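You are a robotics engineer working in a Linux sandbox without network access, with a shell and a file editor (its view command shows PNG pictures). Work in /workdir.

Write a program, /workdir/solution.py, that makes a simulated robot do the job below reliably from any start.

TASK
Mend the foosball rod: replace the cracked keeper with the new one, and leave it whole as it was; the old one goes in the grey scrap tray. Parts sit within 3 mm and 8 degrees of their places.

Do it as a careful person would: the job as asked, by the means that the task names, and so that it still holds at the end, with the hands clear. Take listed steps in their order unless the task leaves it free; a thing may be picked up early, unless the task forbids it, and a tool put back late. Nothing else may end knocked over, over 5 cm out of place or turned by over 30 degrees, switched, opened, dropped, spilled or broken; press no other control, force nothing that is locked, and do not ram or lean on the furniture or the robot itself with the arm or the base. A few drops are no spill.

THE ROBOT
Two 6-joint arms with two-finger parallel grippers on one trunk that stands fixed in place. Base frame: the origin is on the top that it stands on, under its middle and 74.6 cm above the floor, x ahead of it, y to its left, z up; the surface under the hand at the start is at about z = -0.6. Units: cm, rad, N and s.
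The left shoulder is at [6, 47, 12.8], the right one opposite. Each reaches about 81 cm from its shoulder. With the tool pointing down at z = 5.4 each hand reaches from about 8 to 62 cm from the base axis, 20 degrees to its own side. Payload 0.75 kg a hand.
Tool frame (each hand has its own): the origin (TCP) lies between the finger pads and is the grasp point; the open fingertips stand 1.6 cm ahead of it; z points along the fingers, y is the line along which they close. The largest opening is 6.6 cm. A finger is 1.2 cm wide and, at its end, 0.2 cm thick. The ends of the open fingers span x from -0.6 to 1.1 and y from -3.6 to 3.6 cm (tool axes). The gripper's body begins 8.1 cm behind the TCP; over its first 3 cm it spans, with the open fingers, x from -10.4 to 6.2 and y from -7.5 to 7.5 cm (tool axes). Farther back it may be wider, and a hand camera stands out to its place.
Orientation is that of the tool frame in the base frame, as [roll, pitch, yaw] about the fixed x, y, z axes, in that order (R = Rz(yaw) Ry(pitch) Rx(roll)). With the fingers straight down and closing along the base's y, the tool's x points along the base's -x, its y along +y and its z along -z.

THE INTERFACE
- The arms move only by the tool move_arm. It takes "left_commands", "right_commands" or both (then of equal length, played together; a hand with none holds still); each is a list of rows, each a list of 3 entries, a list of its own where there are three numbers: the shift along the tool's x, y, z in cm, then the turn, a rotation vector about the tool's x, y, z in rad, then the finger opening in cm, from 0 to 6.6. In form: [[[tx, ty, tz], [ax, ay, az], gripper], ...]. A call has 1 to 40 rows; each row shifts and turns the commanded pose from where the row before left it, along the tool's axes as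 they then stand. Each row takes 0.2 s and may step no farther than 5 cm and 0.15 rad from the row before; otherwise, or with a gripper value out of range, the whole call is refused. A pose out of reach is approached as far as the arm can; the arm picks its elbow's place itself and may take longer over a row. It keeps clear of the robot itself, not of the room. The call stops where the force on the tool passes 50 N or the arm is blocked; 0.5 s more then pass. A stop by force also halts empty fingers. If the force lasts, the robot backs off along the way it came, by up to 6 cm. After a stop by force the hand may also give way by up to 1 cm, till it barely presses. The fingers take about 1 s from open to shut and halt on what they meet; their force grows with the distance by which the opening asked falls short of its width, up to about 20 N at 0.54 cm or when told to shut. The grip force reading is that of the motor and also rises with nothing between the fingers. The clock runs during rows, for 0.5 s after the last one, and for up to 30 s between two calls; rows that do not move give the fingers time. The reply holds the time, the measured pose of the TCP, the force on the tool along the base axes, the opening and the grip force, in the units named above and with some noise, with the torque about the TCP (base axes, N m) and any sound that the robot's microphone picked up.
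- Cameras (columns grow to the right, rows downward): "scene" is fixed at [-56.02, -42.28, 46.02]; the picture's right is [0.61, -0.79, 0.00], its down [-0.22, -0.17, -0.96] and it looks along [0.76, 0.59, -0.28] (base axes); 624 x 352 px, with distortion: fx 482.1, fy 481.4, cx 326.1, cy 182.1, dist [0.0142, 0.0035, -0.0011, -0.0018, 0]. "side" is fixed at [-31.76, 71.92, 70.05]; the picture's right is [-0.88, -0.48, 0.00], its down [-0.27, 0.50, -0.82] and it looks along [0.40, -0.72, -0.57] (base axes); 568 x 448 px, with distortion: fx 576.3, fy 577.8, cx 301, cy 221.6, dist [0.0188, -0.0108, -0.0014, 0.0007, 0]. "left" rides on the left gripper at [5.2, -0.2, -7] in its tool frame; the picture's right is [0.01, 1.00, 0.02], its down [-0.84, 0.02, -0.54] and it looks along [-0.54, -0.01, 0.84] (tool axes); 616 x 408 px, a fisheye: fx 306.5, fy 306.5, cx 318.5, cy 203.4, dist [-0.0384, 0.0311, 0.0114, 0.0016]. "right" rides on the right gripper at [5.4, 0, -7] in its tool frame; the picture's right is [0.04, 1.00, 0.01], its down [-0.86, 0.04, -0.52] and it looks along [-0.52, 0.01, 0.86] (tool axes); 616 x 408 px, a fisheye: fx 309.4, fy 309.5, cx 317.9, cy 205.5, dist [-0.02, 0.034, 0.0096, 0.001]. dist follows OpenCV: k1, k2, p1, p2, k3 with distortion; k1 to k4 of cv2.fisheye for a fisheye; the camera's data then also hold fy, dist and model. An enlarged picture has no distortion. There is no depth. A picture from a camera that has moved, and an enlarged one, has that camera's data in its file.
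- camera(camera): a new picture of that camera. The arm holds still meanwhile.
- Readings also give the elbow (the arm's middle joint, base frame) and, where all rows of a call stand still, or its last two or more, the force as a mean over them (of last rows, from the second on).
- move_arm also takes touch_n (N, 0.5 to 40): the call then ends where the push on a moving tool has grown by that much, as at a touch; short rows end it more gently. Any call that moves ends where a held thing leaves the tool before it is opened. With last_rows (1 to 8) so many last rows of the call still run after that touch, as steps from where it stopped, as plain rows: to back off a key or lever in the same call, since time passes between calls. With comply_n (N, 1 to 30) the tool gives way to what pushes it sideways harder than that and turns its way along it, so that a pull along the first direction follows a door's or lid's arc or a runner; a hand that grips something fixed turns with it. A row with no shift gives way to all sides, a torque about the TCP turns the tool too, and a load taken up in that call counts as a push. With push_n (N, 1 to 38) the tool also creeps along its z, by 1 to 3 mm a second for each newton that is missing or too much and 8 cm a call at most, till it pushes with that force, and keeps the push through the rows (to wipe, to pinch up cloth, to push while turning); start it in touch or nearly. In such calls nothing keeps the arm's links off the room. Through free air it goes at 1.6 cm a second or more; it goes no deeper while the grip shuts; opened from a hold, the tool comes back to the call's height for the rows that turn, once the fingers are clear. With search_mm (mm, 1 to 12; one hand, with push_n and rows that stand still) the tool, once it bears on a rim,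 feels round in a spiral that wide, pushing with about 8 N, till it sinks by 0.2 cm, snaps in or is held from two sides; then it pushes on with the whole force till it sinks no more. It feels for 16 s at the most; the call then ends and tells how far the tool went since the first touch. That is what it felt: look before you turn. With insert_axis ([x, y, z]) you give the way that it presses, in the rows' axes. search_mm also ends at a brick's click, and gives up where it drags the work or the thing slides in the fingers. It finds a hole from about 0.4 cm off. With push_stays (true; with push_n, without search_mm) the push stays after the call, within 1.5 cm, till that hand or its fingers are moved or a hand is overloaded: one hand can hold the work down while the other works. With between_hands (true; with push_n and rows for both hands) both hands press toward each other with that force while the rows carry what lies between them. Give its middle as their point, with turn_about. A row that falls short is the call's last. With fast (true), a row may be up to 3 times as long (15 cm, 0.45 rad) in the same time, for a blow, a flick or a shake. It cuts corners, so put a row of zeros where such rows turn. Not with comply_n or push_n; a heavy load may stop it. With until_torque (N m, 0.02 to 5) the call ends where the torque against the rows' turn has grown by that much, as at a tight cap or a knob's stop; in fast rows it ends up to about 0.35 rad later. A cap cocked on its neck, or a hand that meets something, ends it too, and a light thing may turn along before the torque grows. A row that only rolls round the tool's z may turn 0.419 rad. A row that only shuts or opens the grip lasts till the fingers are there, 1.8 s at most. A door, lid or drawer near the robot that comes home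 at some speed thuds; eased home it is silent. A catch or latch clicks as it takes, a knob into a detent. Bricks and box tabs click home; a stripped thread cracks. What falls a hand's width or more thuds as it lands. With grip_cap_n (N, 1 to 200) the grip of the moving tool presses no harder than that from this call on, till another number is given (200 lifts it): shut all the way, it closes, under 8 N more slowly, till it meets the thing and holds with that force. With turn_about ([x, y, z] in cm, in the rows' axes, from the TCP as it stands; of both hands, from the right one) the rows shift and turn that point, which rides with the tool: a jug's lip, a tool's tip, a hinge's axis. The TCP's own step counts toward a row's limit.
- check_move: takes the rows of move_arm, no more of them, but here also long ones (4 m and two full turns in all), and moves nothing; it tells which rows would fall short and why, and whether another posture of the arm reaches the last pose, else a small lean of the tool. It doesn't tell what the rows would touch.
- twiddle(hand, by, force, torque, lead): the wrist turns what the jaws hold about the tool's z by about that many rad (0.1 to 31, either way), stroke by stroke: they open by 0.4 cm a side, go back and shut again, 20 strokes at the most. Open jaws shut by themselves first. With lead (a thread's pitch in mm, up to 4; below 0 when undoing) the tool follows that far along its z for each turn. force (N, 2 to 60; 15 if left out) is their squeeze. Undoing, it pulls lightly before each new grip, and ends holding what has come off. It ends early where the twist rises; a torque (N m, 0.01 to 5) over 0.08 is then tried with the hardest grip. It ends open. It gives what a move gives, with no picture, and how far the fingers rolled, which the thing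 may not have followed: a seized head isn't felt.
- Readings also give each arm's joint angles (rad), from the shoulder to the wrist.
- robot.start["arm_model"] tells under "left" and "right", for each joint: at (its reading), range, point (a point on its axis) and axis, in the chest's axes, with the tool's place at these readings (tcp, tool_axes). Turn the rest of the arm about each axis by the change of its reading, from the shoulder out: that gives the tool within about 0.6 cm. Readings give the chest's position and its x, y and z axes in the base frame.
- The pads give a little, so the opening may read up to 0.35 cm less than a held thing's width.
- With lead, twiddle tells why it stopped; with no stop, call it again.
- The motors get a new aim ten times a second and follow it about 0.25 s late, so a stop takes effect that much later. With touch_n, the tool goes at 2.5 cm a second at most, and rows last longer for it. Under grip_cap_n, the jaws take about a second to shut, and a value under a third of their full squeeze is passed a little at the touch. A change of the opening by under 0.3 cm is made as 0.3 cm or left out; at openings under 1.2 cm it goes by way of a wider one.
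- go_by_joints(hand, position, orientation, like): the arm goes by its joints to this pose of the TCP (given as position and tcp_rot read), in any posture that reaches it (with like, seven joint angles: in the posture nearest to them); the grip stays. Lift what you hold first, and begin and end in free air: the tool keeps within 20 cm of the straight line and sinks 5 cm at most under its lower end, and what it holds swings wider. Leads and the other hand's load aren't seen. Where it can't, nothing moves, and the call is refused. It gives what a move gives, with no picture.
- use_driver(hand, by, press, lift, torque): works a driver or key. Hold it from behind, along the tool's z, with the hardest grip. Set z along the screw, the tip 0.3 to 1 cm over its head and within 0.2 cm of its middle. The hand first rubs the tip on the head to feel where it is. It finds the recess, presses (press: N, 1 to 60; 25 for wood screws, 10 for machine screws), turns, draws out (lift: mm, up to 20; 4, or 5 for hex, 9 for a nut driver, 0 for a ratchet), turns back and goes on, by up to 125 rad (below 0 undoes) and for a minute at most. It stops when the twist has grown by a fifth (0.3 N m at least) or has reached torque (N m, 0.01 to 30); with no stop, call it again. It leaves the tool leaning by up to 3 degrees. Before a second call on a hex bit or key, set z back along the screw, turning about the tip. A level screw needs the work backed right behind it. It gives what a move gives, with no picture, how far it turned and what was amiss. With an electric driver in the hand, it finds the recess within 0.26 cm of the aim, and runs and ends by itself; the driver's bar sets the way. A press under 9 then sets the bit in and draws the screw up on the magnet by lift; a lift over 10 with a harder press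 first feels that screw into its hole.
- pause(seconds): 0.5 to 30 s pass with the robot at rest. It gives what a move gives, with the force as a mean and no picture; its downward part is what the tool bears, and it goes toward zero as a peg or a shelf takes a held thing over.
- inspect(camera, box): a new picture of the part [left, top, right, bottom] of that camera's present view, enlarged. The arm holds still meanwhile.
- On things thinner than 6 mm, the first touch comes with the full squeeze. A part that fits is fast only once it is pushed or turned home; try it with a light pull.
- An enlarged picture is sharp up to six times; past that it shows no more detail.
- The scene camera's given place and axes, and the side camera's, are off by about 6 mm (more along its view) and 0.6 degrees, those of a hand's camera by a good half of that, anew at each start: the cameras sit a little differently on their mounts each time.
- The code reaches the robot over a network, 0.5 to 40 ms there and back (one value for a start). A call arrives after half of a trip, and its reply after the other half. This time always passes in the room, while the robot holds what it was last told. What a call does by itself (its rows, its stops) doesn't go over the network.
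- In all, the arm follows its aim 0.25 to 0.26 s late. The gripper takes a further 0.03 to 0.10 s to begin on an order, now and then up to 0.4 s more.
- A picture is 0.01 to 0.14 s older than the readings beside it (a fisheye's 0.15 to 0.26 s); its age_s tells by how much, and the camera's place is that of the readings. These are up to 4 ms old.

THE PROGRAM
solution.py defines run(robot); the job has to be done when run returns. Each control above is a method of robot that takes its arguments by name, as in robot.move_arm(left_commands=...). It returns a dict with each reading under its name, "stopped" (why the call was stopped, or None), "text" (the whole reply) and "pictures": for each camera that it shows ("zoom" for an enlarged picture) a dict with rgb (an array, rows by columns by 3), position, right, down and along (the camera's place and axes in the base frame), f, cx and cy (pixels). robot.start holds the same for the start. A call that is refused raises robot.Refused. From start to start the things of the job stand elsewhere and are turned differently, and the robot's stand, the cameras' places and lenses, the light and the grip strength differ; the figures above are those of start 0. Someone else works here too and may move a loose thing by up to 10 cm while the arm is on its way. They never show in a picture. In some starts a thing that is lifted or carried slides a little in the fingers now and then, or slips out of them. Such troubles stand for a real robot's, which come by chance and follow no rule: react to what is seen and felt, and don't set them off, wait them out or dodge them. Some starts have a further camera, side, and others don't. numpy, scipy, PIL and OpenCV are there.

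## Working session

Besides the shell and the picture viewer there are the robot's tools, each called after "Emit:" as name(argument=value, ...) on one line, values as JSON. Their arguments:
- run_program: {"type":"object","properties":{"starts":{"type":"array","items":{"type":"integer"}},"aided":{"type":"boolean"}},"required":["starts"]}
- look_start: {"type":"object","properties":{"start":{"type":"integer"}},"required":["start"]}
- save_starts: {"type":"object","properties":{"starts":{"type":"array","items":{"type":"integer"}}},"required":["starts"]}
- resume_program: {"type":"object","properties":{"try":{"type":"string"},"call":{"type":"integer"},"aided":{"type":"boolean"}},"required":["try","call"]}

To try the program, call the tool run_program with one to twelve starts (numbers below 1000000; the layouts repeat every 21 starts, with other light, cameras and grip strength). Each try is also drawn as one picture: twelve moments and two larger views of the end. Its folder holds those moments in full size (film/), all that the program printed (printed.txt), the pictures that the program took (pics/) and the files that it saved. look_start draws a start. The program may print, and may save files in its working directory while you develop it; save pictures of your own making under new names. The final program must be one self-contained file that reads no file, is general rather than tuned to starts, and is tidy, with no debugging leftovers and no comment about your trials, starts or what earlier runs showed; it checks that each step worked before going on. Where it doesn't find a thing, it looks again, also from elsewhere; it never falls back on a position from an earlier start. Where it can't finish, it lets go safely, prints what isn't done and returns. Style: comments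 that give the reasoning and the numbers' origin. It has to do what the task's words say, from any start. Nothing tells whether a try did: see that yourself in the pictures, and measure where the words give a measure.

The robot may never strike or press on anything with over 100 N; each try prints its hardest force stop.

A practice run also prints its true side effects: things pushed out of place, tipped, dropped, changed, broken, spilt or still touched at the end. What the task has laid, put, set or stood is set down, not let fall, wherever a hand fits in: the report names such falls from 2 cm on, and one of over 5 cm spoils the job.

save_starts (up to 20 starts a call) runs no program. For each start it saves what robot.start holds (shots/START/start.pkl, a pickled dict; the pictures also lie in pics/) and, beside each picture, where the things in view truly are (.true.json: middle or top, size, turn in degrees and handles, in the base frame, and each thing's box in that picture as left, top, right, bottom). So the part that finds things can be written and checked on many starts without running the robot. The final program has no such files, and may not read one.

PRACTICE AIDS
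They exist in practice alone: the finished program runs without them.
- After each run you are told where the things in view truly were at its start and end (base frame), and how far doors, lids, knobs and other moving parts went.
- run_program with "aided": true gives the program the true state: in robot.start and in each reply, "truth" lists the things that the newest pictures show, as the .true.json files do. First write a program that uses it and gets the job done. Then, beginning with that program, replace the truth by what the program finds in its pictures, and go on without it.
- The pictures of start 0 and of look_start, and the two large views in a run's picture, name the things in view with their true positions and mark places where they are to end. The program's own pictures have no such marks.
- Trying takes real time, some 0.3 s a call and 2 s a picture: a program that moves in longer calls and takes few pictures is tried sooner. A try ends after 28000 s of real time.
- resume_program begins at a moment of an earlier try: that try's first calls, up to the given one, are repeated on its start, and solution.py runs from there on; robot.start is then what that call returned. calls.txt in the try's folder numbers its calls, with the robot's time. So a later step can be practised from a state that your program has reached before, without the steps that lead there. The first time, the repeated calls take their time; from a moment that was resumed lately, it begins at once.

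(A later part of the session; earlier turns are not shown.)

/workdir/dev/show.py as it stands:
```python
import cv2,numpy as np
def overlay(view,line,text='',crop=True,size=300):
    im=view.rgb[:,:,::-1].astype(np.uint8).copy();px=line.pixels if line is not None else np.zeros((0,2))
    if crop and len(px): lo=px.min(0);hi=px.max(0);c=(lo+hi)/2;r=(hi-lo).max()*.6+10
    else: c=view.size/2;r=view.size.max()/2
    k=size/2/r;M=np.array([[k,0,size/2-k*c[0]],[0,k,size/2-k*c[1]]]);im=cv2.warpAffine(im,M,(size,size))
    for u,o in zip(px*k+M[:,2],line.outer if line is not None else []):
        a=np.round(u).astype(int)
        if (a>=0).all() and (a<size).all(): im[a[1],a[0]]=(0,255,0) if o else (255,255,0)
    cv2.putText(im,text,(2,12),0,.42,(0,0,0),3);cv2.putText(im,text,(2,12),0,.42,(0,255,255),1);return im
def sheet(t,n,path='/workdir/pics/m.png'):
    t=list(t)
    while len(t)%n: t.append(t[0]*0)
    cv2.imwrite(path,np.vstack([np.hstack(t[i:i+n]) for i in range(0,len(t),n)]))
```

View /workdir/pics/ba.png

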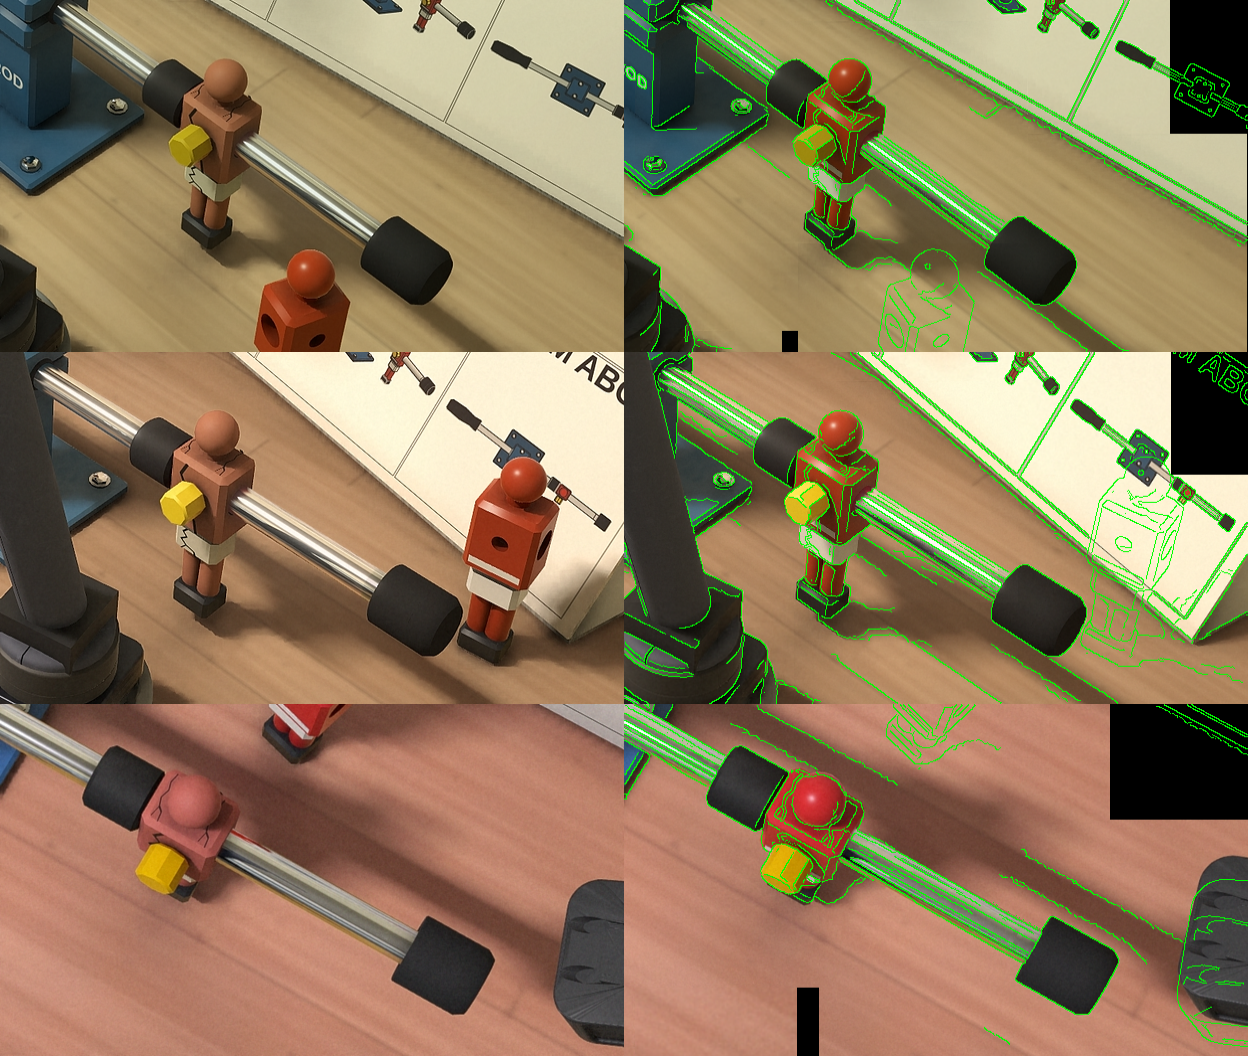

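```bash
cd /workdir && export OMP_NUM_THREADS=1 && python3 tools/before_after.py 038_start347; cat tools/before_after.py | head -40
```

```text
038_start347 px per 3 mm at 90 cm 6.4
"""before_after.py RUN... : the fixed scene camera's close picture at the start, and its last pictures warped into the same view"""
import sys,glob,json,os,cv2,numpy as np
rows=[]
for run in sys.argv[1:]:
    D=f'/workdir/runs/{run}/pics/';s=json.load(open(D+'000_scene.json'))
    F=sorted([f for f in glob.glob(D+'*.json') if '/000_' not in f and 'true' not in f],key=lambda f:int(os.path.basename(f).split('_')[0]))
    P=[(f,j) for f in F if np.allclose((j:=json.load(open(f)))['position'],s['position'],atol=.02)]
    def M(j): return np.array([[j['f'],0,j['cx']],[0,j['f'],j['cy']],[0,0,1]])@np.array([j['right'],j['down'],j['along']])
    # the survey's close picture is the last of the first unbroken run of scene pictures
    k=0
    while F.index(P[k+1][0])==F.index(P[k][0])+1: k+=1
    f0,j0=P[k];a=cv2.imread(f0[:-5]+'.png');b=np.zeros_like(a)
    for f,j in sorted([p for p in P if F.index(p[0])>=len(F)-19],key=lambda p:p[1]['f']):
        im=cv2.imread(f[:-5]+'.png');H=M(j0)@np.linalg.inv(M(j))
        m=cv2.warpPerspective(np.ones(im.shape[:2],np.float32),H,a.shape[1::-1])>.999;b[m]=cv2.warpPerspective(im,H,a.shape[1::-1])[m]
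    c=b.copy();c[cv2.Canny(cv2.GaussianBlur(a,(0,0),1),30,70)>0]=(0,255,0)
    print(run,'px per 3 mm at 90 cm',round(j0['f']*.3/90,1))
    rows.append(cv2.resize(np.hstack([a,c]),(1248,352)))
cv2.imwrite('/workdir/pics/ba.png',np.vstack(rows))
```

View /workdir/runs/038_start347/film.png

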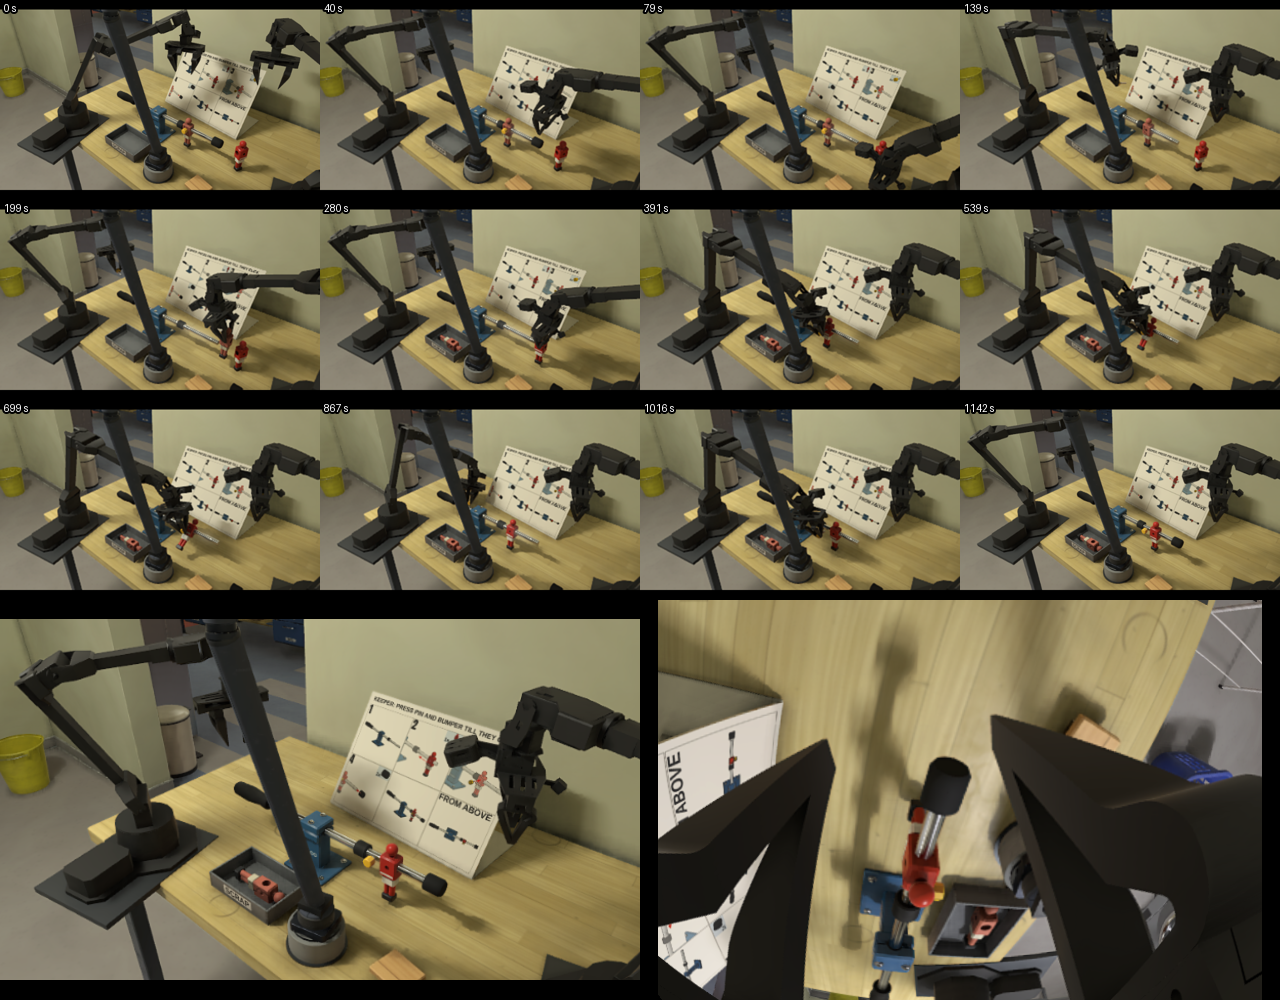

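```bash
cd /workdir && cat src/g_job.py | sed -n 1,340p
```

```text
# ---------------------------------------------------------------------------
# The job. The right hand, on the bumper's side, does all that goes along the
# rod. The left one draws the pin and keeps it until it is wanted again, unless
# the robot's post is in its way.
# ---------------------------------------------------------------------------

# Where the hands wait and look (x, y, z and heading in the base frame): high and to
# the side, with the camera, which leans 32 degrees, turned to the table's middle.
LOOKOUTS = {"left": [(22, 32, 24, 58), (6, 28, 24, 100), (18, 12, 24, 0), (14, 8, 24, 120)],
            "right": [(16, -26, 24, -80), (14, -12, 24, -150), (18, -14, 24, 20),
                      (8, -24, 24, -150)]}
TITLES = {"old": "cracked keeper", "new": "new keeper", "pin": "lock pin", "bumper": "bumper",
          "tray": "scrap tray"}
TRAYS = [tray_shape(*sizes) for sizes in itertools.product((1.02, 0.98, 1.06, 0.94), repeat=2)]
# Forces as read, in N: the stated 20 to pull and 28 to press, with the joints'
# friction on top, yet under the robot's own stop at 50.
PULL, PRESS = 38, 43
PADS = (0.2, 0, 0.6)  # the point between the pads' middles, in tool axes
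HOVER = 4.0  # over the tray's floor; its walls stand 3.2 cm above that


class Job:
    def __init__(self, robot):
        self.world = World(robot.start)
        self.world.put("stand", None, shift(ROD_HEIGHT * Z), spread(0, 0))
        for name, part in PARTS.items():
            self.world.put(name, "stand", part.seat, spread(0.04, 0.02))
        for name in "tray", "leaflet":
            self.world.put(name, "stand", pose(), spread(0, 0))
        self.eyes = Eyes(robot, self.world)
        self.left, self.right = self.arms = [Arm(robot, self.world, hand) for hand in HANDS]
        self.pressed = {"pin", "bumper"}  # the parts that have been pushed home
        self.run_up = 0.0  # as much as there is room for, of the part that is being lined up

    # How things stand

    def at(self, name):
        return self.world.place(name, "stand")

    def known(self, name):
        return bool(self.world.frames[name].shape)

    def held(self, name):
        return name in (self.left.held, self.right.held)

    def misfit(self, name):
        """How a part lies from its seat, in the seat's axes: x is the way off."""
        misses = offset(PARTS[name].seat, self.at(name) @ PARTS[name].alike)
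        return misses[length(misses[:, 3:]).argmin()]

    def mounted(self, name, depth=0.0):
        """Whether a part is on the rod, or in it, at least so deep."""
        miss = self.misfit(name)
        return (self.known(name) and -1 < miss[0] < PARTS[name].stroke - depth
                and length(miss[1:3]) < 0.7)

    def seated(self, name):
        """Pushed home and within two thirds of the 3 mm and 8 degrees asked for;
        the last third is left for the error of measuring. Round parts may be spun."""
        miss = self.misfit(name)
        return (name in self.pressed and self.known(name) and not self.held(name)
                and length(miss[:3]) < 0.2 and length(miss[3 if name == "new" else 4:]) < 5.3 * DEG)

    def off(self, name):
        return self.known(name) and not self.mounted(name)

    def aside(self, name):
        return self.off(name) and not self.held(name)

    def scrapped(self, name):
        if self.held(name) or not (self.known(name) and self.known("tray")):
            return False
        corners = apply(self.world.place(name, "tray"), PARTS[name].shape.corners)
        # The tray is measured to within 1 cm, and a keeper on its side stands above the rim.
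        return (np.abs(corners) < self.world.frames["tray"].shape.corners.max(0) + (1, 1, 2)).all()

    def stowed(self, name):
        """Whether a keeper lies in the tray, or at least stands safely on the table."""
        return self.scrapped(name) or self.aside(name) and self.at(name)[2, 2] > 0.99

    # Finding things

    def cameras(self, arm):
        return [arm.hand] + self.world.fixed

    def retire(self, arm, number=0):
        x, y, z, heading = LOOKOUTS[arm.hand][number]
        goal = inv(self.world.place("stand")) @ shift((x, y, z)) @ spin(heading * DEG * Z)
        if length(offset(arm.tool, goal @ spin(np.pi * X))) > 3:
            arm.travel(goal @ spin(np.pi * X))

    def viewpoints(self, first):
        """Cameras to search with: as they stand, and then free hands from other places."""
        yield from first
        for number, arm in itertools.product(range(4), self.arms):
            if not arm.held:
                self.retire(arm, number)
                arm.grip(6.6)
                yield from self.cameras(arm) if number == 0 else [arm.hand]
                self.retire(arm)

    def survey(self):
        """Finds the rod, and calibrates all cameras and both arms on it."""
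        world, eyes = self.world, self.eyes
        for arm in self.arms:
            self.retire(arm)
            eyes.use(eyes.view(arm.hand), [arm.hand])  # the fingers tell how the camera sits
        for name in eyes.landmarks[1:]:
            world.frames[name].shape = PARTS[name].shape
        # It lies across in front of the robot, with the bumper to the right.
        rests = shift(ROD_HEIGHT * Z) @ turns(Z, range(-140, -39, 5))
        if not any(eyes.find(eyes.landmarks, camera, rests, [STAND])
                   for camera in self.viewpoints(world.fixed)):
            raise Setback("the rod is not to be seen")
        for camera in world.fixed:
            eyes.use(eyes.view(camera, eyes.around("stand", 2)), eyes.landmarks)
            close = np.vstack([eyes.around("old", 1), eyes.around("bumper", 1)])
            eyes.use(eyes.view(camera, close), eyes.landmarks)
        for hand in HANDS:
            eyes.use(eyes.view(hand), eyes.landmarks)
        self.find("new", world.fixed + ["right"])
        eyes.look("new", world.fixed)
        # The leaflet stands behind the work. All beyond its nearest corner is kept free,
        # or all that the work doesn't need if it isn't recognised.
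        foot = max(8, self.at("new")[1, 3] + 2.5)
        if eyes.find(["leaflet"], "scene", resting(0, pose(), range(-30, 31, 3)), [LEAFLET]):
            foot = max(foot, apply(self.at("leaflet"), LEAFLET.corners)[:, 1].min() - 2)
        world.put("leaflet", "stand", shift((0, foot, TABLE)) @ LEAN, spread(0, 0),
                  Shape([block((-30, 30), (0, 20), (3, 30))]))
        self.find("tray", ["left"] + world.fixed)

    def find(self, name, cameras):
        """Seeks a loose thing all over the table."""
        if name == "tray":
            rests, shapes = resting(0, pose(), range(0, 180, 8)), TRAYS
        else:
            rests, shapes = np.concatenate(PARTS[name].rests), [PARTS[name].shape]
        if not any(self.eyes.find([name], camera, rests, shapes)
                   for camera in self.viewpoints(cameras)):
            raise Setback(f"the {TITLES[name]} is not to be seen")

    def stayed(self, name, cameras):
        """Measures a loose thing again, since someone may move it. True if it is
        still in its place, False if not, None if that is hidden."""
        before = self.at(name)
        self.world.loosen(name, spread((0.3, 0.3, 0.02), (0.005, 0.005, 0.06)))
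        return self.eyes.look(name, cameras) and bool(length(offset(before, self.at(name))) < 1.5)

    def remeasure(self, name, doubt, cameras):
        """Looks for a part close to where it was, and failing that farther round."""
        for share in 0.1, 0.7:
            self.world.loosen(name, share * doubt)
            seen = self.eyes.look(name, cameras)
            if seen:
                break
        return seen

    def locate(self, name, cameras):
        if not (self.known(name) and self.stayed(name, cameras)):
            self.find(name, cameras)

    # Holding things

    def width(self, name, grasp):
        """A part's width between the pads."""
        solid = min(PARTS[name].shape.solids, key=lambda solid: solid.distance(apply(grasp, PADS)))
        return np.ptp(apply(inv(grasp), solid.corners)[:, 1])

    def check_hold(self, arm, cameras):
        """Measures how the part sits in the fingers now, since it may slide and
        swing there. True if it was seen."""
        if arm.gap < 1.2:  # the thinnest part, the pin's head, reads 1.6
            raise Setback(f"the {TITLES[arm.held]} slipped out of the fingers")
        return self.remeasure(arm.held, spread((1, 0.15, 1), (0.1, 0.5, 0.1)), cameras)

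    def carry(self, arm, goal):
        """Brings the held part to a pose through free air."""
        self.check_hold(arm, [arm.hand])
        for _ in range(3):
            arm.travel(goal @ self.world.place(arm.hand, arm.held))
            if not self.check_hold(arm, self.cameras(arm)):
                break
            miss = offset(goal, self.at(arm.held))
            if length(miss[:3]) < 1.5 and length(miss[3:]) < 0.15:
                return
        raise Setback(f"the {TITLES[arm.held]} isn't where the hand should have it")

    def lift(self, arm):
        arm.line(shift(3 * Z) @ arm.tool, 0.8)

    def take(self, arm, name, grasp):
        """Closes the hand on a part, in this pose relative to it. The hand comes
        closer in stages, and goes on only while it sees the part in its place."""
        world, width, loose = self.world, self.width(name, grasp), not self.mounted(name)
        play = np.outer((0.6, 0.15), np.abs(PARTS[name].seat[:3, 0])).ravel()  # along its guide
        arm.grip(min(width + 1.6, 6.6))
        arm.travel(self.at(name) @ grasp @ shift(-7 * Z))
        for back in 7, 3.5, 0, 0:
            cameras = self.cameras(arm) if back == 7 else [arm.hand]
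            seen = self.stayed(name, cameras) if loose else self.remeasure(name, play, [arm.hand])
            if loose and not seen:
                arm.line(arm.tool @ shift((back - 7) * Z))
                self.find(name, self.cameras(arm))
            elif back and not seen:  # it may be in view from another side
                arm.barred.append(self.at(name) @ grasp)
            if not seen and (back or loose):
                raise Setback(f"the {TITLES[name]} doesn't show where it was")
            if back == 3.5 and loose and name == "bumper" and self.eyes.turn_bumper(arm.hand):
                raise Setback("the bumper lies the other way round")
            if back == 7 and name != "new" and not self.mounted("new") and self.known("new"):
                if self.stayed("new", cameras) is False:
                    raise Setback("the new keeper has moved, and may be in the way")
            arm.settle(self.at(name) @ grasp @ shift(-back * Z), 0.18 + back / 20)
        arm.grip(0)
        if name in self.eyes.landmarks:
            self.eyes.landmarks.remove(name)
        arm.held = name
        self.pressed.discard(name)
        world.attach(name, arm.hand)
        world.loosen(name, spread(0.1, 0.03))
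        if not width - 0.5 < arm.gap < width + 0.3:  # the pads give by up to 0.35 cm
            self.let_go(arm)
            raise Setback(f"the fingers missed the {TITLES[name]}")
        self.check_hold(arm, [arm.hand])

    def let_go(self, arm):
        """Opens, backs off along the fingers, and looks where the part stayed. One
        that was on the rod may be anywhere between the fingers' place and its seat."""
        name, arm.held = arm.held, None
        self.world.attach(name, "stand")
        places, miss = [self.at(name)], self.misfit(name)
        if length(miss[1:3]) < 1 and miss[0] < PARTS[name].stroke + 4:
            places += [PARTS[name].seat @ shift(x * X) for x in np.arange(0, miss[0], 1.5)]
        arm.grip(min(max(arm.gap, 2) + 1.5, 6.6))
        arm.line(arm.tool @ shift(-7 * Z), 0.8)
        for place, doubt in [(places[0], 0.25)] + [(place, 0.65) for place in places]:
            self.world.put(name, "stand", place, spread(doubt, doubt / 4), PARTS[name].shape)
            if self.eyes.look(name, self.cameras(arm)):
                return
        self.world.frames[name].shape = None

    def seat_merits(self, arm, name, grasps, ignore=(), stroke=np.inf):
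        """For each grasp and each way round that the part can sit, the least merit
        of the hand's poses along the part's stroke, or along this much of it."""
        part, ignore, merits = PARTS[name], [name, *ignore], []
        spare = name != "pin"  # toward the post there is no room to spare: a run-up is cut short
        stations = np.linspace(0, part.stroke + spare * part.run_up, 2 + int(part.stroke / 2.5))
        places = part.seat @ shift(np.outer(stations.clip(max=stroke), X)) @ part.alike[:, None]
        for grasp in grasps:
            width, tools = self.width(name, grasp), places @ grasp
            merits.append(np.min([
                arm.merit(tools, ignore, width + spare, (name, inv(grasp))).min(1),
                arm.merit(tools[:, 0], ignore, width + 1),  # letting go
                2 * arm.merit(tools[:, 0] @ shift(-7 * Z), ignore, 4)], 0))  # the way out
        return np.array(merits)

    def reachable(self, arm, name, grasps, ignore=()):
        """Those grasps that will do for a part where it is now, the best first."""
        widths = np.array([self.width(name, grasp) for grasp in grasps]).round(1)
        merits = np.zeros(len(grasps))
        for width in set(widths):
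            merits[widths == width] = arm.merit(
                self.at(name) @ grasps[widths == width, None] @ shift(np.outer((0, -3, -7), Z)),
                [name, *ignore], width + 1.6).min(1)
        # A hold away from the part's middle, or from the pads', is a last resort.
        merits /= np.interp(length(apply(grasps, PADS)[:, 0]), (0.35, 0.5), (1, 3))
        order = np.argsort(-merits)[:min((merits > 0.02).sum(), 40)]
        return grasps[order], merits[order]

    def best_grasp(self, arm, name, ignore=(), laying=True, stroke=np.inf):
        """The grasp that best suits a part's place and all that is to be done with
        it, and its merit."""
        along_rod = name != "old" or self.mounted(name)
        grasps, *merits = self.reachable(
            arm, name, PARTS[name].grasps if along_rod else PARTS[name].holds, ignore)
        if not len(grasps):
            return None, -1
        if along_rod:
            ways = self.seat_merits(arm, name, grasps, ignore, stroke)
            turn = offset(PARTS[name].seat @ PARTS[name].alike, self.at(name))[:, 3:]
            merits.append(ways[:, length(turn).argmin()] if self.mounted(name) else ways.max(1))
        if name == "old" and laying:  # once it is off the rod, it could also be taken anew
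            merits.append([max(self.plan_laying(arm, name, grasp)[0], 0.1 * along_rod)
                           for grasp in grasps])
        least = np.min(merits, 0)
        best = (least * (1 + 0.2 * np.mean(merits, 0).clip(0))).argmax()
        return grasps[best], least[best]

    # Setting things down

    def free_places(self, arm, name):
        """Poses in which a part could wait on bare table, clear of all strokes."""
        # What the left hand is to fetch should wait nearer to its side.
        wish = (2, 0) if name in ("old", "pin") else (19, 0)
        spots = np.mgrid[-35:28:1.5, -15:18:1.5, TABLE:TABLE + 1].reshape(3, -1).T
        spots = spots[spots[:, 0] < 9] if arm is self.left else spots[spots[:, 0] > -6]
        # Clear of the rod, of the hand that slides a keeper to 4 cm beyond its end, of the
        # hand that comes for the pin, and of the table's edge.
        off_rod = length(spots[:, :2] - spots[:, :1].clip(max=ROD_END + 4) * (1, 0))
        spots = spots[(off_rod > (7 if name in ("old", "new") else 5))
                      & ((np.abs(spots[:, 0]) > 9) | (spots[:, 1] > 0))
                      & (apply(self.world.place("stand"), spots)[:, 0] > -1)]
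        for other in set(self.world.bodies()) & {"post", "tray", *PARTS} - {name}:
            apart = length(spots[:, :2] - self.at(other)[:2, 3])
            spots = spots[apart > (8 if other in PARTS else 12)]
        rests = PARTS[name].rests[0]
        downward = turns(Z, range(0, 360, 90)) @ spin(np.pi * X)
        hands = shift(spots * (1, 1, 0) + rests[0, :3, 3] + Z)[:, None] @ downward
        merits = arm.merit(hands, [name], 4).clip(0, 0.6).mean(1)
        spots, merits = spots[merits > 0.05], merits[merits > 0.05]
        if not len(spots):
            raise Setback(f"there is no place to put the {TITLES[name]} down")
        cost = self.eyes.clutter(spots, self.cameras(arm))
        cost = cost.clip(1.5 * cost.min()) + 0.01 * length(spots[:, :2] - wish) - 0.3 * merits
        chosen = []
        for spot in spots[np.argsort(cost)][np.sort(cost) < cost.min() + 0.25]:
            if all(length(spot - other) > 2.5 for other in chosen):
                chosen.append(spot)
        return combined(shift(np.array(chosen[:6]) * (1, 1, 0)), rests)

    def set_down(self, arm, height, limit=9):
        """Lowers the hand till what it holds is borne, which should be with the tool at
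        this height, and only then lets go. Friction alone reads as up to 7 N."""
        arm.slide(-Z, arm.tool[2, 3] - height + 1, limit)
        if arm.tool[2, 3] > height + 1.5:
            arm.barred.append(arm.tool)
            raise Setback(f"the {TITLES[arm.held]} doesn't get down to its place")
        self.let_go(arm)

    def park(self, arm, places):
        """Sets the held part down in the best of these poses, turning it little."""
        name = arm.held
        grasp = self.world.place(arm.hand, name)
        rests = combined(places, PARTS[name].alike)
        for height in 0.4, 1.2:  # the fingers may reach past a small part and touch down first
            places = shift(height * Z) @ rests
            merits = arm.merit(places @ grasp, (), arm.gap + 1.5, (name, inv(grasp)))
            if merits.max() > 0:
                break
        else:
```

```bash
cd /workdir && cat src/g_job.py | sed -n 341,670p
```

```text
            raise Setback(f"there is no place to put the {TITLES[name]} down")
        turn = length(offset(self.at(name), places)[:, 3:])
        goal = places[(merits * (np.linspace(1, 0.95, len(merits)) - 0.1 * turn)).argmax()]
        self.carry(arm, shift(2.5 * Z) @ goal)
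        tool = goal @ self.world.place(arm.hand, name)
        arm.settle(tool, 0.2)
        self.set_down(arm, tool[2, 3] - height)

    def shift_aside(self, arm, name):
        """Takes a loose part and puts it down in a free place, the right way up."""
        places = self.free_places(arm, name)
        grasps, merits = self.reachable(arm, name, PARTS[name].holds)
        there = [arm.merit(shift(0.4 * Z) @ combined(places, PARTS[name].alike, grasp), [name],
                           self.width(name, grasp) + 1.5).max() for grasp in grasps]
        if not len(grasps) or np.minimum(merits, there).max() < 0.02:
            raise Setback(f"the {TITLES[name]} can't be taken where it lies")
        self.take(arm, name, grasps[np.minimum(merits, there).argmax()])
        self.lift(arm)
        self.park(arm, places)

    # Taking the rod apart

    def make_room(self, arm, name):
        """Moves any loose part that stands in the way of this one."""
        for other in PARTS:
            if other == name or not self.aside(other) or self.scrapped(other):
                continue
            if self.stayed(other, self.cameras(self.right)) is False:
                self.find(other, self.cameras(self.right))
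            merit = max(self.best_grasp(arm, name, (), False)[1], 0)
            if merit < 0.4 and merit < 0.7 * self.best_grasp(arm, name, [other], False)[1]:
                self.shift_aside(self.right, other)
                self.retire(self.right)

    def take_mounted(self, arm, name, stroke=np.inf):
        grasp, merit = self.best_grasp(arm, name, stroke=stroke)
        if merit < 0:
            raise Setback(f"the {TITLES[name]} can't be taken where it is")
        self.take(arm, name, grasp)

    def take_off(self, arm, name):
        """Draws a part off the rod, or the pin out of it, and keeps it in the hand."""
        part = PARTS[name]
        self.make_room(arm, name)
        self.take_mounted(arm, name)
        if name == "pin":  # without it the keeper is free to slide and swing
            self.eyes.landmarks = ["stand"]
        # A second, light pull makes up for what the fingers slid.
        for limit, margin in (PULL, 0.2), (15, 0):
            arm.slide(part.seat[:3, 0], part.stroke + 0.5 - self.misfit(name)[0], limit)
            self.check_hold(arm, self.cameras(arm))
            if not self.mounted(name, -margin):
                return self.lift(arm)
        raise Setback(f"the {TITLES[name]} didn't come off")

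    def put_by(self, arm, name):
        if not arm.held:
            self.make_room(arm, name)
        places = self.free_places(arm, name)  # while the hand's camera still sees the table
        if not arm.held:
            self.take_off(arm, name)
        self.park(arm, places)

    # Putting it together

    def fetch(self, arm, name):
        """Picks a part up, after moving and turning it if no grasp suits otherwise."""
        self.retire(arm)
        self.locate(name, self.cameras(arm))
        self.make_room(arm, name)
        grasp, merit = self.best_grasp(arm, name)
        if merit < 0.05:
            near = len(self.reachable(arm, name, PARTS[name].holds)[0])
            self.shift_aside(arm if near else self.right, name)
            raise Setback(f"the {TITLES[name]} had to be moved first")
        self.take(arm, name, grasp)
        self.lift(arm)

    def line_up(self, arm, name, aim):
        """Brings the held part into the mouth of its guide. False if it is seen to miss."""
        part, way = PARTS[name], PARTS[name].seat[:3, 0]
        # Steps all in one direction, each corrected by a look: no joint has to
        # turn round through its slack just before the mouth.
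        for gap in np.arange(part.run_up, -0.4, -0.3):
            for _ in range(3 if gap > 0.2 else 1):
                goal = shift(min(gap, self.run_up) * way) @ aim
                if not arm.line(goal @ self.world.place(arm.hand, name)):
                    # The robot halts short of its own post, so the run-up has to be shorter.
                    reached = self.misfit(name)[0] - part.stroke
                    self.run_up = max(min(reached, self.run_up) - 0.25, 0)
                    arm.line(shift((self.run_up - reached) * way) @ arm.tool)
                self.check_hold(arm, self.cameras(arm) if 0.2 < gap < 0.4 else [arm.hand])
                miss = length(offset(aim, self.at(name))[1:3])
                if miss < 0.15 + gap / 6:
                    break
        return miss < 0.4  # the tapers' 2 mm, and as much again for the error of seeing

    def thread(self, arm, name):
        """Lines the held part up in front of its stroke, and slides it in till it bites."""
        part, way = PARTS[name], PARTS[name].seat[:3, 0]
        merits = self.seat_merits(arm, name, [self.world.place(arm.hand, name)])[0]
        if merits.max() < -0.5:  # the hand's outline is generous by that much
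            self.park(arm, self.free_places(arm, name))
            raise Setback(f"the {TITLES[name]} needs a better grip")
        mouth = shift(part.stroke * way) @ part.seat @ part.alike[merits.argmax()]
        self.carry(arm, shift(part.run_up * way + 3 * Z) @ mouth)
        self.run_up = part.run_up
        for attempt in range(4):
            # The tapers catch 2 mm of error. After two misses the aim is varied by 1.5.
            aim = shift(np.cross(way, RANDOM.normal(0, 0.15 * (attempt > 1), 3))) @ mouth
            # Till it is seen to have entered, the push stays too light to shift it in the fingers.
            for limit in (20, 34) if self.line_up(arm, name, aim) else ():
                self.press(arm, name, self.misfit(name)[0] - part.stroke + part.bite + 0.2, limit)
                self.check_hold(arm, [arm.hand])
                if self.mounted(name, part.bite):
                    return
                if not self.mounted(name, 0.7):
                    break
            arm.slide(way, part.stroke + min(self.run_up, 0.5) - self.misfit(name)[0], 22)
            self.check_hold(arm, self.cameras(arm))
        raise Setback(f"the {TITLES[name]} doesn't go in")

    def press(self, arm, name, distance, limit=PRESS):
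        """Pushes a part toward its seat, and listens for it to snap in."""
        arm.slide(-PARTS[name].seat[:3, 0], distance, limit, "snap")
        if "snap" in arm.heard:
            self.pressed.add(name)

    def press_with_tips(self, arm, name):
        """Presses on the end of the pin or the bumper with shut fingers, which can't
        slip. False if there is no room for that."""
        part, way = PARTS[name], PARTS[name].seat[:3, 0]
        tips = shift((part.shape.corners[:, 0].max() + 0.9) * X)  # their edge stays 3 mm off
        poses = grasps(tips @ turns(X, range(0, 360, 20)), 1.2)
        merits = arm.merit(self.at(name) @ poses[:, None] @ shift(np.outer((0, -4), Z)), (), 0)
        if merits.min(1).max() < 0.02:
            return False
        best = poses[(merits.min(1).clip(max=0.5) * (1.5 - poses[:, 0, 2])).argmax()]
        arm.travel(self.at(name) @ best @ shift(-4 * Z))
        self.eyes.look(name, [arm.hand])
        arm.grip(0)
        arm.settle(self.at(name) @ best, 0.15)
        self.press(arm, name, self.misfit(name)[0] + 1)
        arm.line(arm.tool @ shift(-5 * Z))
        arm.grip(4)
        self.world.put(name, "stand", part.seat @ spin(self.misfit(name)[3] * X),
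                       spread(0.1 + 0.4 * np.abs(way), 0.05), part.shape)
        if self.eyes.look(name, self.cameras(arm)):
            self.pressed.add(name)  # with the full force; whether it is home is now seen
        return True

    def put_on(self, arm, name):
        if arm.held or not self.mounted(name):
            if not arm.held:
                self.fetch(arm, name)
            self.thread(arm, name)
        elif name == "new" or not self.press_with_tips(arm, name):
            self.take_mounted(arm, name, self.misfit(name)[0])
        if arm.held:
            if name == "new":  # it only rests against the collar
                self.press(arm, name, self.misfit(name)[0] + 0.3, 28)
                self.pressed.add(name)
            elif name not in self.pressed:
                self.press(arm, name, self.misfit(name)[0] + 0.4)
            self.check_hold(arm, [arm.hand])
            self.let_go(arm)
        if not self.seated(name):
            raise Setback(f"the {TITLES[name]} isn't home")
        if name not in self.eyes.landmarks:
            self.eyes.landmarks.append(name)

    # Clearing up

    def plan_laying(self, arm, name, grasp):
        """How best to lay a keeper in the tray. The hand can't tilt far enough to hold
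        it level there, so its foot is set down first and it swings down in the fingers.
        Returns the merit, and the keeper's and the tool's poses during that swing."""
        tray, by_faces = self.at("tray"), abs(grasp[1, 1]) > 0.7
        tray = shift((*tray[:2, 3], TABLE)) @ spin(np.arctan2(tray[1, 0], tray[0, 0]) * Z)
        # The floor is 0.4 cm thick, and the keeper's middle lies 2.1 cm below its bore.
        flat = (shift((2.1, 0, 0.4 + (1.8 if by_faces else 1.4))) @ spin(90 * DEG * Y)
                @ spin((0 if by_faces else 90) * DEG * Z))
        foot, plans = np.array([-6.55, 0, 0.9]), []
        # Askew by 24 degrees it still fits; that and a lean get the forearm past the post.
        for turn, askew, lean, alike, swing in itertools.product(
                (0, 180), range(-24, 25, 12), range(-20, 21, 10), PARTS[name].alike,
                range(0, 61, 12)):
            # The foot's upper edge, 2.4 cm high, leans toward the wall as the keeper rises.
            # It lands two thirds of that farther in, which leaves the head just room, and
            # stays there, since sliding it would drag the tray.
            landing = foot + (1.6 * np.sin(swing * DEG), 0, 2 * abs(lean) * DEG)
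            arc = (tray @ spin((turn + askew) * DEG * Z) @ shift(landing) @ spin(lean * DEG * X)
                   @ turns(Y, np.linspace(-swing, 0, 13)) @ shift(-foot) @ flat @ alike)
            pads = apply(arc @ grasp, PADS)[:, 0]
            plans.append((1 - 0.005 * (swing + abs(askew) + abs(lean)), arc,
                          shift(pads - pads[0]) @ arc[0] @ grasp))
        ease, arcs, tools = map(np.array, zip(*plans))
        # With less than 1 cm to spare inside the walls, the head may land on the rim.
        inner = self.world.frames["tray"].shape.corners.max(0) - 0.3
        spans = np.abs(apply(inv(tray) @ arcs[:, [0, -1]], PARTS[name].shape.corners)).max((1, 2))
        ease *= np.interp((inner - spans)[:, :2].min(1), (-0.8, 1), (0.1, 1))
        stations = shift(np.outer((HOVER, 0, 0), Z)) @ tools[:, [0, 0, -1]]
        merits = arm.merit(stations, [name], self.width(name, grasp) + 1.2)
        merits = ease * merits.min(1).clip(max=0.9)
        return merits.max(), arcs[merits.argmax()], tools[merits.argmax()]

    def scrap(self, arm, name):
        self.locate("tray", self.cameras(self.left))
        if self.scrapped(name):
            return
        if not arm.held:
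            self.fetch(arm, name)
        for _ in range(4):
            merit, arc, tools = self.plan_laying(arm, name, self.world.place(arm.hand, name))
            if merit < 0:
                self.park(arm, self.free_places(arm, name))
                raise Setback(f"the {TITLES[name]} needs a better grip")
            miss = offset(shift(HOVER * Z) @ arc[0], self.at(name))
            if length(miss[:3]) < 2 and length(miss[3:]) < 0.3:
                break
            self.carry(arm, shift(HOVER * Z) @ arc[0])
            self.locate("tray", [*HANDS] + self.world.fixed)
        else:
            raise Setback("the tray doesn't stay in its place")
        arm.settle(shift((HOVER - 0.5) * Z) @ tools[0], 0.5)
        arm.settle(tools[0], 0.5)
        arm.play(arm.posture(tools, arm.angles))
        reached = np.abs(tools[:, 2, 3] - arm.tool[2, 3]).argmin()
        self.world.frames[name].local = inv(tools[reached]) @ arc[reached]
        self.set_down(arm, tools[-1, 2, 3], 15)  # 6 N more, as the pads resist the swing

    def check(self):
        """With the hands clear, measures every part afresh against the stand."""
        for arm in self.arms:
            self.retire(arm)
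        self.eyes.landmarks = ["stand"]
        for name in filter(self.known, PARTS):
            if self.remeasure(name, spread(1, 0.3), [*HANDS] + self.world.fixed) is False:
                self.world.frames[name].shape = None
        self.locate("tray", ["left"] + self.world.fixed)

    # When something goes wrong

    def recover(self, arm):
        """Takes a hand out of the work. What is on the rod or has slipped is let go."""
        arm.relax()
        if arm.held and (arm.gap < 1.2 or self.mounted(arm.held, PARTS[arm.held].bite)):
            self.let_go(arm)
        elif arm.held and self.mounted(arm.held):
            arm.slide(PARTS[arm.held].seat[:3, 0], PARTS[arm.held].bite + 0.3, PULL)
        elif not arm.held and arm.tool[2, 3] < 6:
            arm.line(arm.tool @ shift(-6 * Z))
        # Perhaps a picture has misled the arm's calibration, so it is trusted less.
        self.world.loosen(arm.hand + " arm", spread(0.006, 0.01))
        if not arm.held:
            self.retire(arm)

    def attempt(self, action, *arguments):
        try:
            action(*arguments)
            return True
        except (Setback, self.eyes.robot.Refused) as trouble:
            print(f"Setback: {trouble}.")
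            return False

    def unload(self, arm):
        """Frees a hand that has no further use for what it holds."""
        def park():
            self.park(arm, self.free_places(arm, arm.held))
        for _ in range(2):
            if arm.held and not self.attempt(park):
                self.attempt(self.recover, arm)
        if arm.held:
            self.attempt(arm.slide, -Z, arm.tool[2, 3] - TABLE, 9)
            self.attempt(self.let_go, arm)

    def achieve(self, aim, action, arm, name):
        """Tries one step, with the other hand out of the way, until its aim is met.
        A part that has got lost is sought first."""
        def step():
            self.retire(self.left if arm is self.right else self.right)
            if not self.known(name):
                self.find(name, self.cameras(arm))
            if not aim(name):
                action(arm, name)
        for _ in range(7):
            if not aim(name) and not self.attempt(step):
                self.attempt(self.recover, arm)
        return aim(name)

    def mend(self):
        left, right = self.arms
        if not (any(self.attempt(self.survey) for _ in range(3))
                and self.achieve(self.aside, self.put_by, right, "bumper")):
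            return
        # Only if the post keeps the left hand from the pin does the right one take it.
        helper = max(self.arms, key=lambda arm: min(self.best_grasp(arm, "pin", ["new"])[1], 0.08))
        drawn, draw = (self.off, self.take_off) if helper is left else (self.aside, self.put_by)
        if not (self.achieve(drawn, draw, helper, "pin")
                and self.achieve(self.off, self.take_off, right, "old")):
            return
        # If the right hand can't get to the tray, the left one does it when it is free.
        self.achieve(self.stowed, self.scrap, right, "old")
        self.unload(right)
        for _ in range(2):  # what the check finds amiss gets a second round
            whole = all(self.achieve(self.seated, self.put_on, arm, name)  # in the leaflet's order
                        for arm, name in ((right, "new"), (helper, "pin"), (right, "bumper")))
            self.unload(left)
            self.unload(right)
            self.achieve(self.scrapped, self.scrap, left, "old")
            if not whole or self.attempt(self.check) and not self.undone():
                return

    def undone(self):
        return ([] if self.scrapped("old") else ["the cracked keeper isn't in the scrap tray"]) + [
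            f"the {TITLES[name]} isn't home on the rod"
            for name in ("new", "pin", "bumper") if not self.seated(name)]


def run(robot):
    job = Job(robot)
    job.mend()
    for arm in job.arms:
        job.unload(arm)
        job.attempt(job.retire, arm)
    print(f"Not done: {'; '.join(job.undone())}." if job.undone() else "The rod is mended.")
```

```bash
cd /workdir && cat tools/pics.py; awk '{print}' runs/038_start347/calls.txt | sed -n '255,345p' | cut -c1-130
```

```text
import sys,cv2,glob,numpy as np,os;sys.path.insert(0,'/workdir/dev')
from show import sheet
if os.path.exists('/workdir/pics/m.png'): os.remove('/workdir/pics/m.png')
S=int(sys.argv[2]);t=[];D=f'/workdir/runs/{sys.argv[1]}'
calls=[l.split()[0] for l in open(D+'/calls.txt') if l.split()[3:4] in(['inspect'],['camera'])];files=sorted([f for f in glob.glob(D+'/pics/*.png') if '/000_' not in f],key=lambda f:int(os.path.basename(f).split('_')[0]))
for n in sys.argv[3:]:
    im=cv2.imread(files[calls.index(n)]);k=S/max(im.shape);im=cv2.resize(im,None,fx=k,fy=k,interpolation=cv2.INTER_AREA)
    o=np.zeros((S,S,3),np.uint8);o[:im.shape[0],:im.shape[1]]=im[:S,:S];cv2.putText(o,n,(2,12),0,.45,(0,255,255),1);t.append(o)
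sheet(t,min(len(t),1240//S))
255 313.4 s move_arm
256 315.7 s move_arm
257 317.6 s move_arm
258 317.7 s inspect
259 320.4 s move_arm
260 323.7 s move_arm
261 323.8 s inspect
262 323.9 s inspect
263 324.0 s inspect
264 328.2 s move_arm
265 328.3 s inspect
266 333.3 s move_arm
267 338.1 s move_arm
268 338.1 s inspect
269 338.2 s inspect
270 338.3 s inspect
271 340.6 s move_arm
272 340.6 s inspect
273 342.5 s move_arm
274 342.5 s inspect
275 344.3 s move_arm
276 344.4 s inspect
277 346.2 s move_arm
278 346.2 s inspect
279 346.4 s inspect
280 346.5 s inspect
281 348.4 s move_arm
282 348.4 s inspect
283 350.2 s move_arm
284 350.3 s inspect
285 351.9 s move_arm
286 353.5 s move_arm
287 355.0 s move_arm
288 357.4 s move_arm
289 359.7 s move_arm
290 362.1 s move_arm
291 364.0 s move_arm
292 364.0 s inspect
293 365.7 s move_arm
294 367.2 s move_arm
295 368.7 s move_arm
296 370.3 s move_arm
297 371.8 s move_arm
298 373.8 s move_arm
299 373.8 s inspect
300 373.9 s inspect
301 374.0 s inspect
302 375.8 s move_arm
303 375.9 s inspect
304 377.7 s move_arm
305 377.7 s inspect
306 379.6 s move_arm
307 379.6 s inspect
308 379.8 s inspect
309 379.9 s inspect
310 381.7 s move_arm
311 381.7 s inspect
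312 383.6 s move_arm
313 383.6 s inspect
314 385.3 s move_arm
315 386.8 s move_arm
316 389.1 s move_arm
317 391.5 s move_arm
318 393.8 s move_arm
319 396.2 s move_arm
320 398.1 s move_arm
321 398.1 s inspect
322 399.8 s move_arm
323 401.3 s move_arm
324 402.9 s move_arm
325 404.4 s move_arm
326 405.9 s move_arm
327 407.9 s move_arm
328 407.9 s inspect
329 408.0 s inspect
330 408.1 s inspect
331 410.0 s move_arm
332 410.0 s inspect
333 411.9 s move_arm
334 411.9 s inspect
335 412.0 s inspect
336 412.1 s inspect
337 414.0 s move_arm
338 414.0 s inspect
339 415.8 s move_arm
340 415.9 s inspect
341 417.5 s move_arm
342 419.1 s move_arm
343 420.6 s move_arm
344 422.9 s move_arm
345 425.3 s move_arm
```

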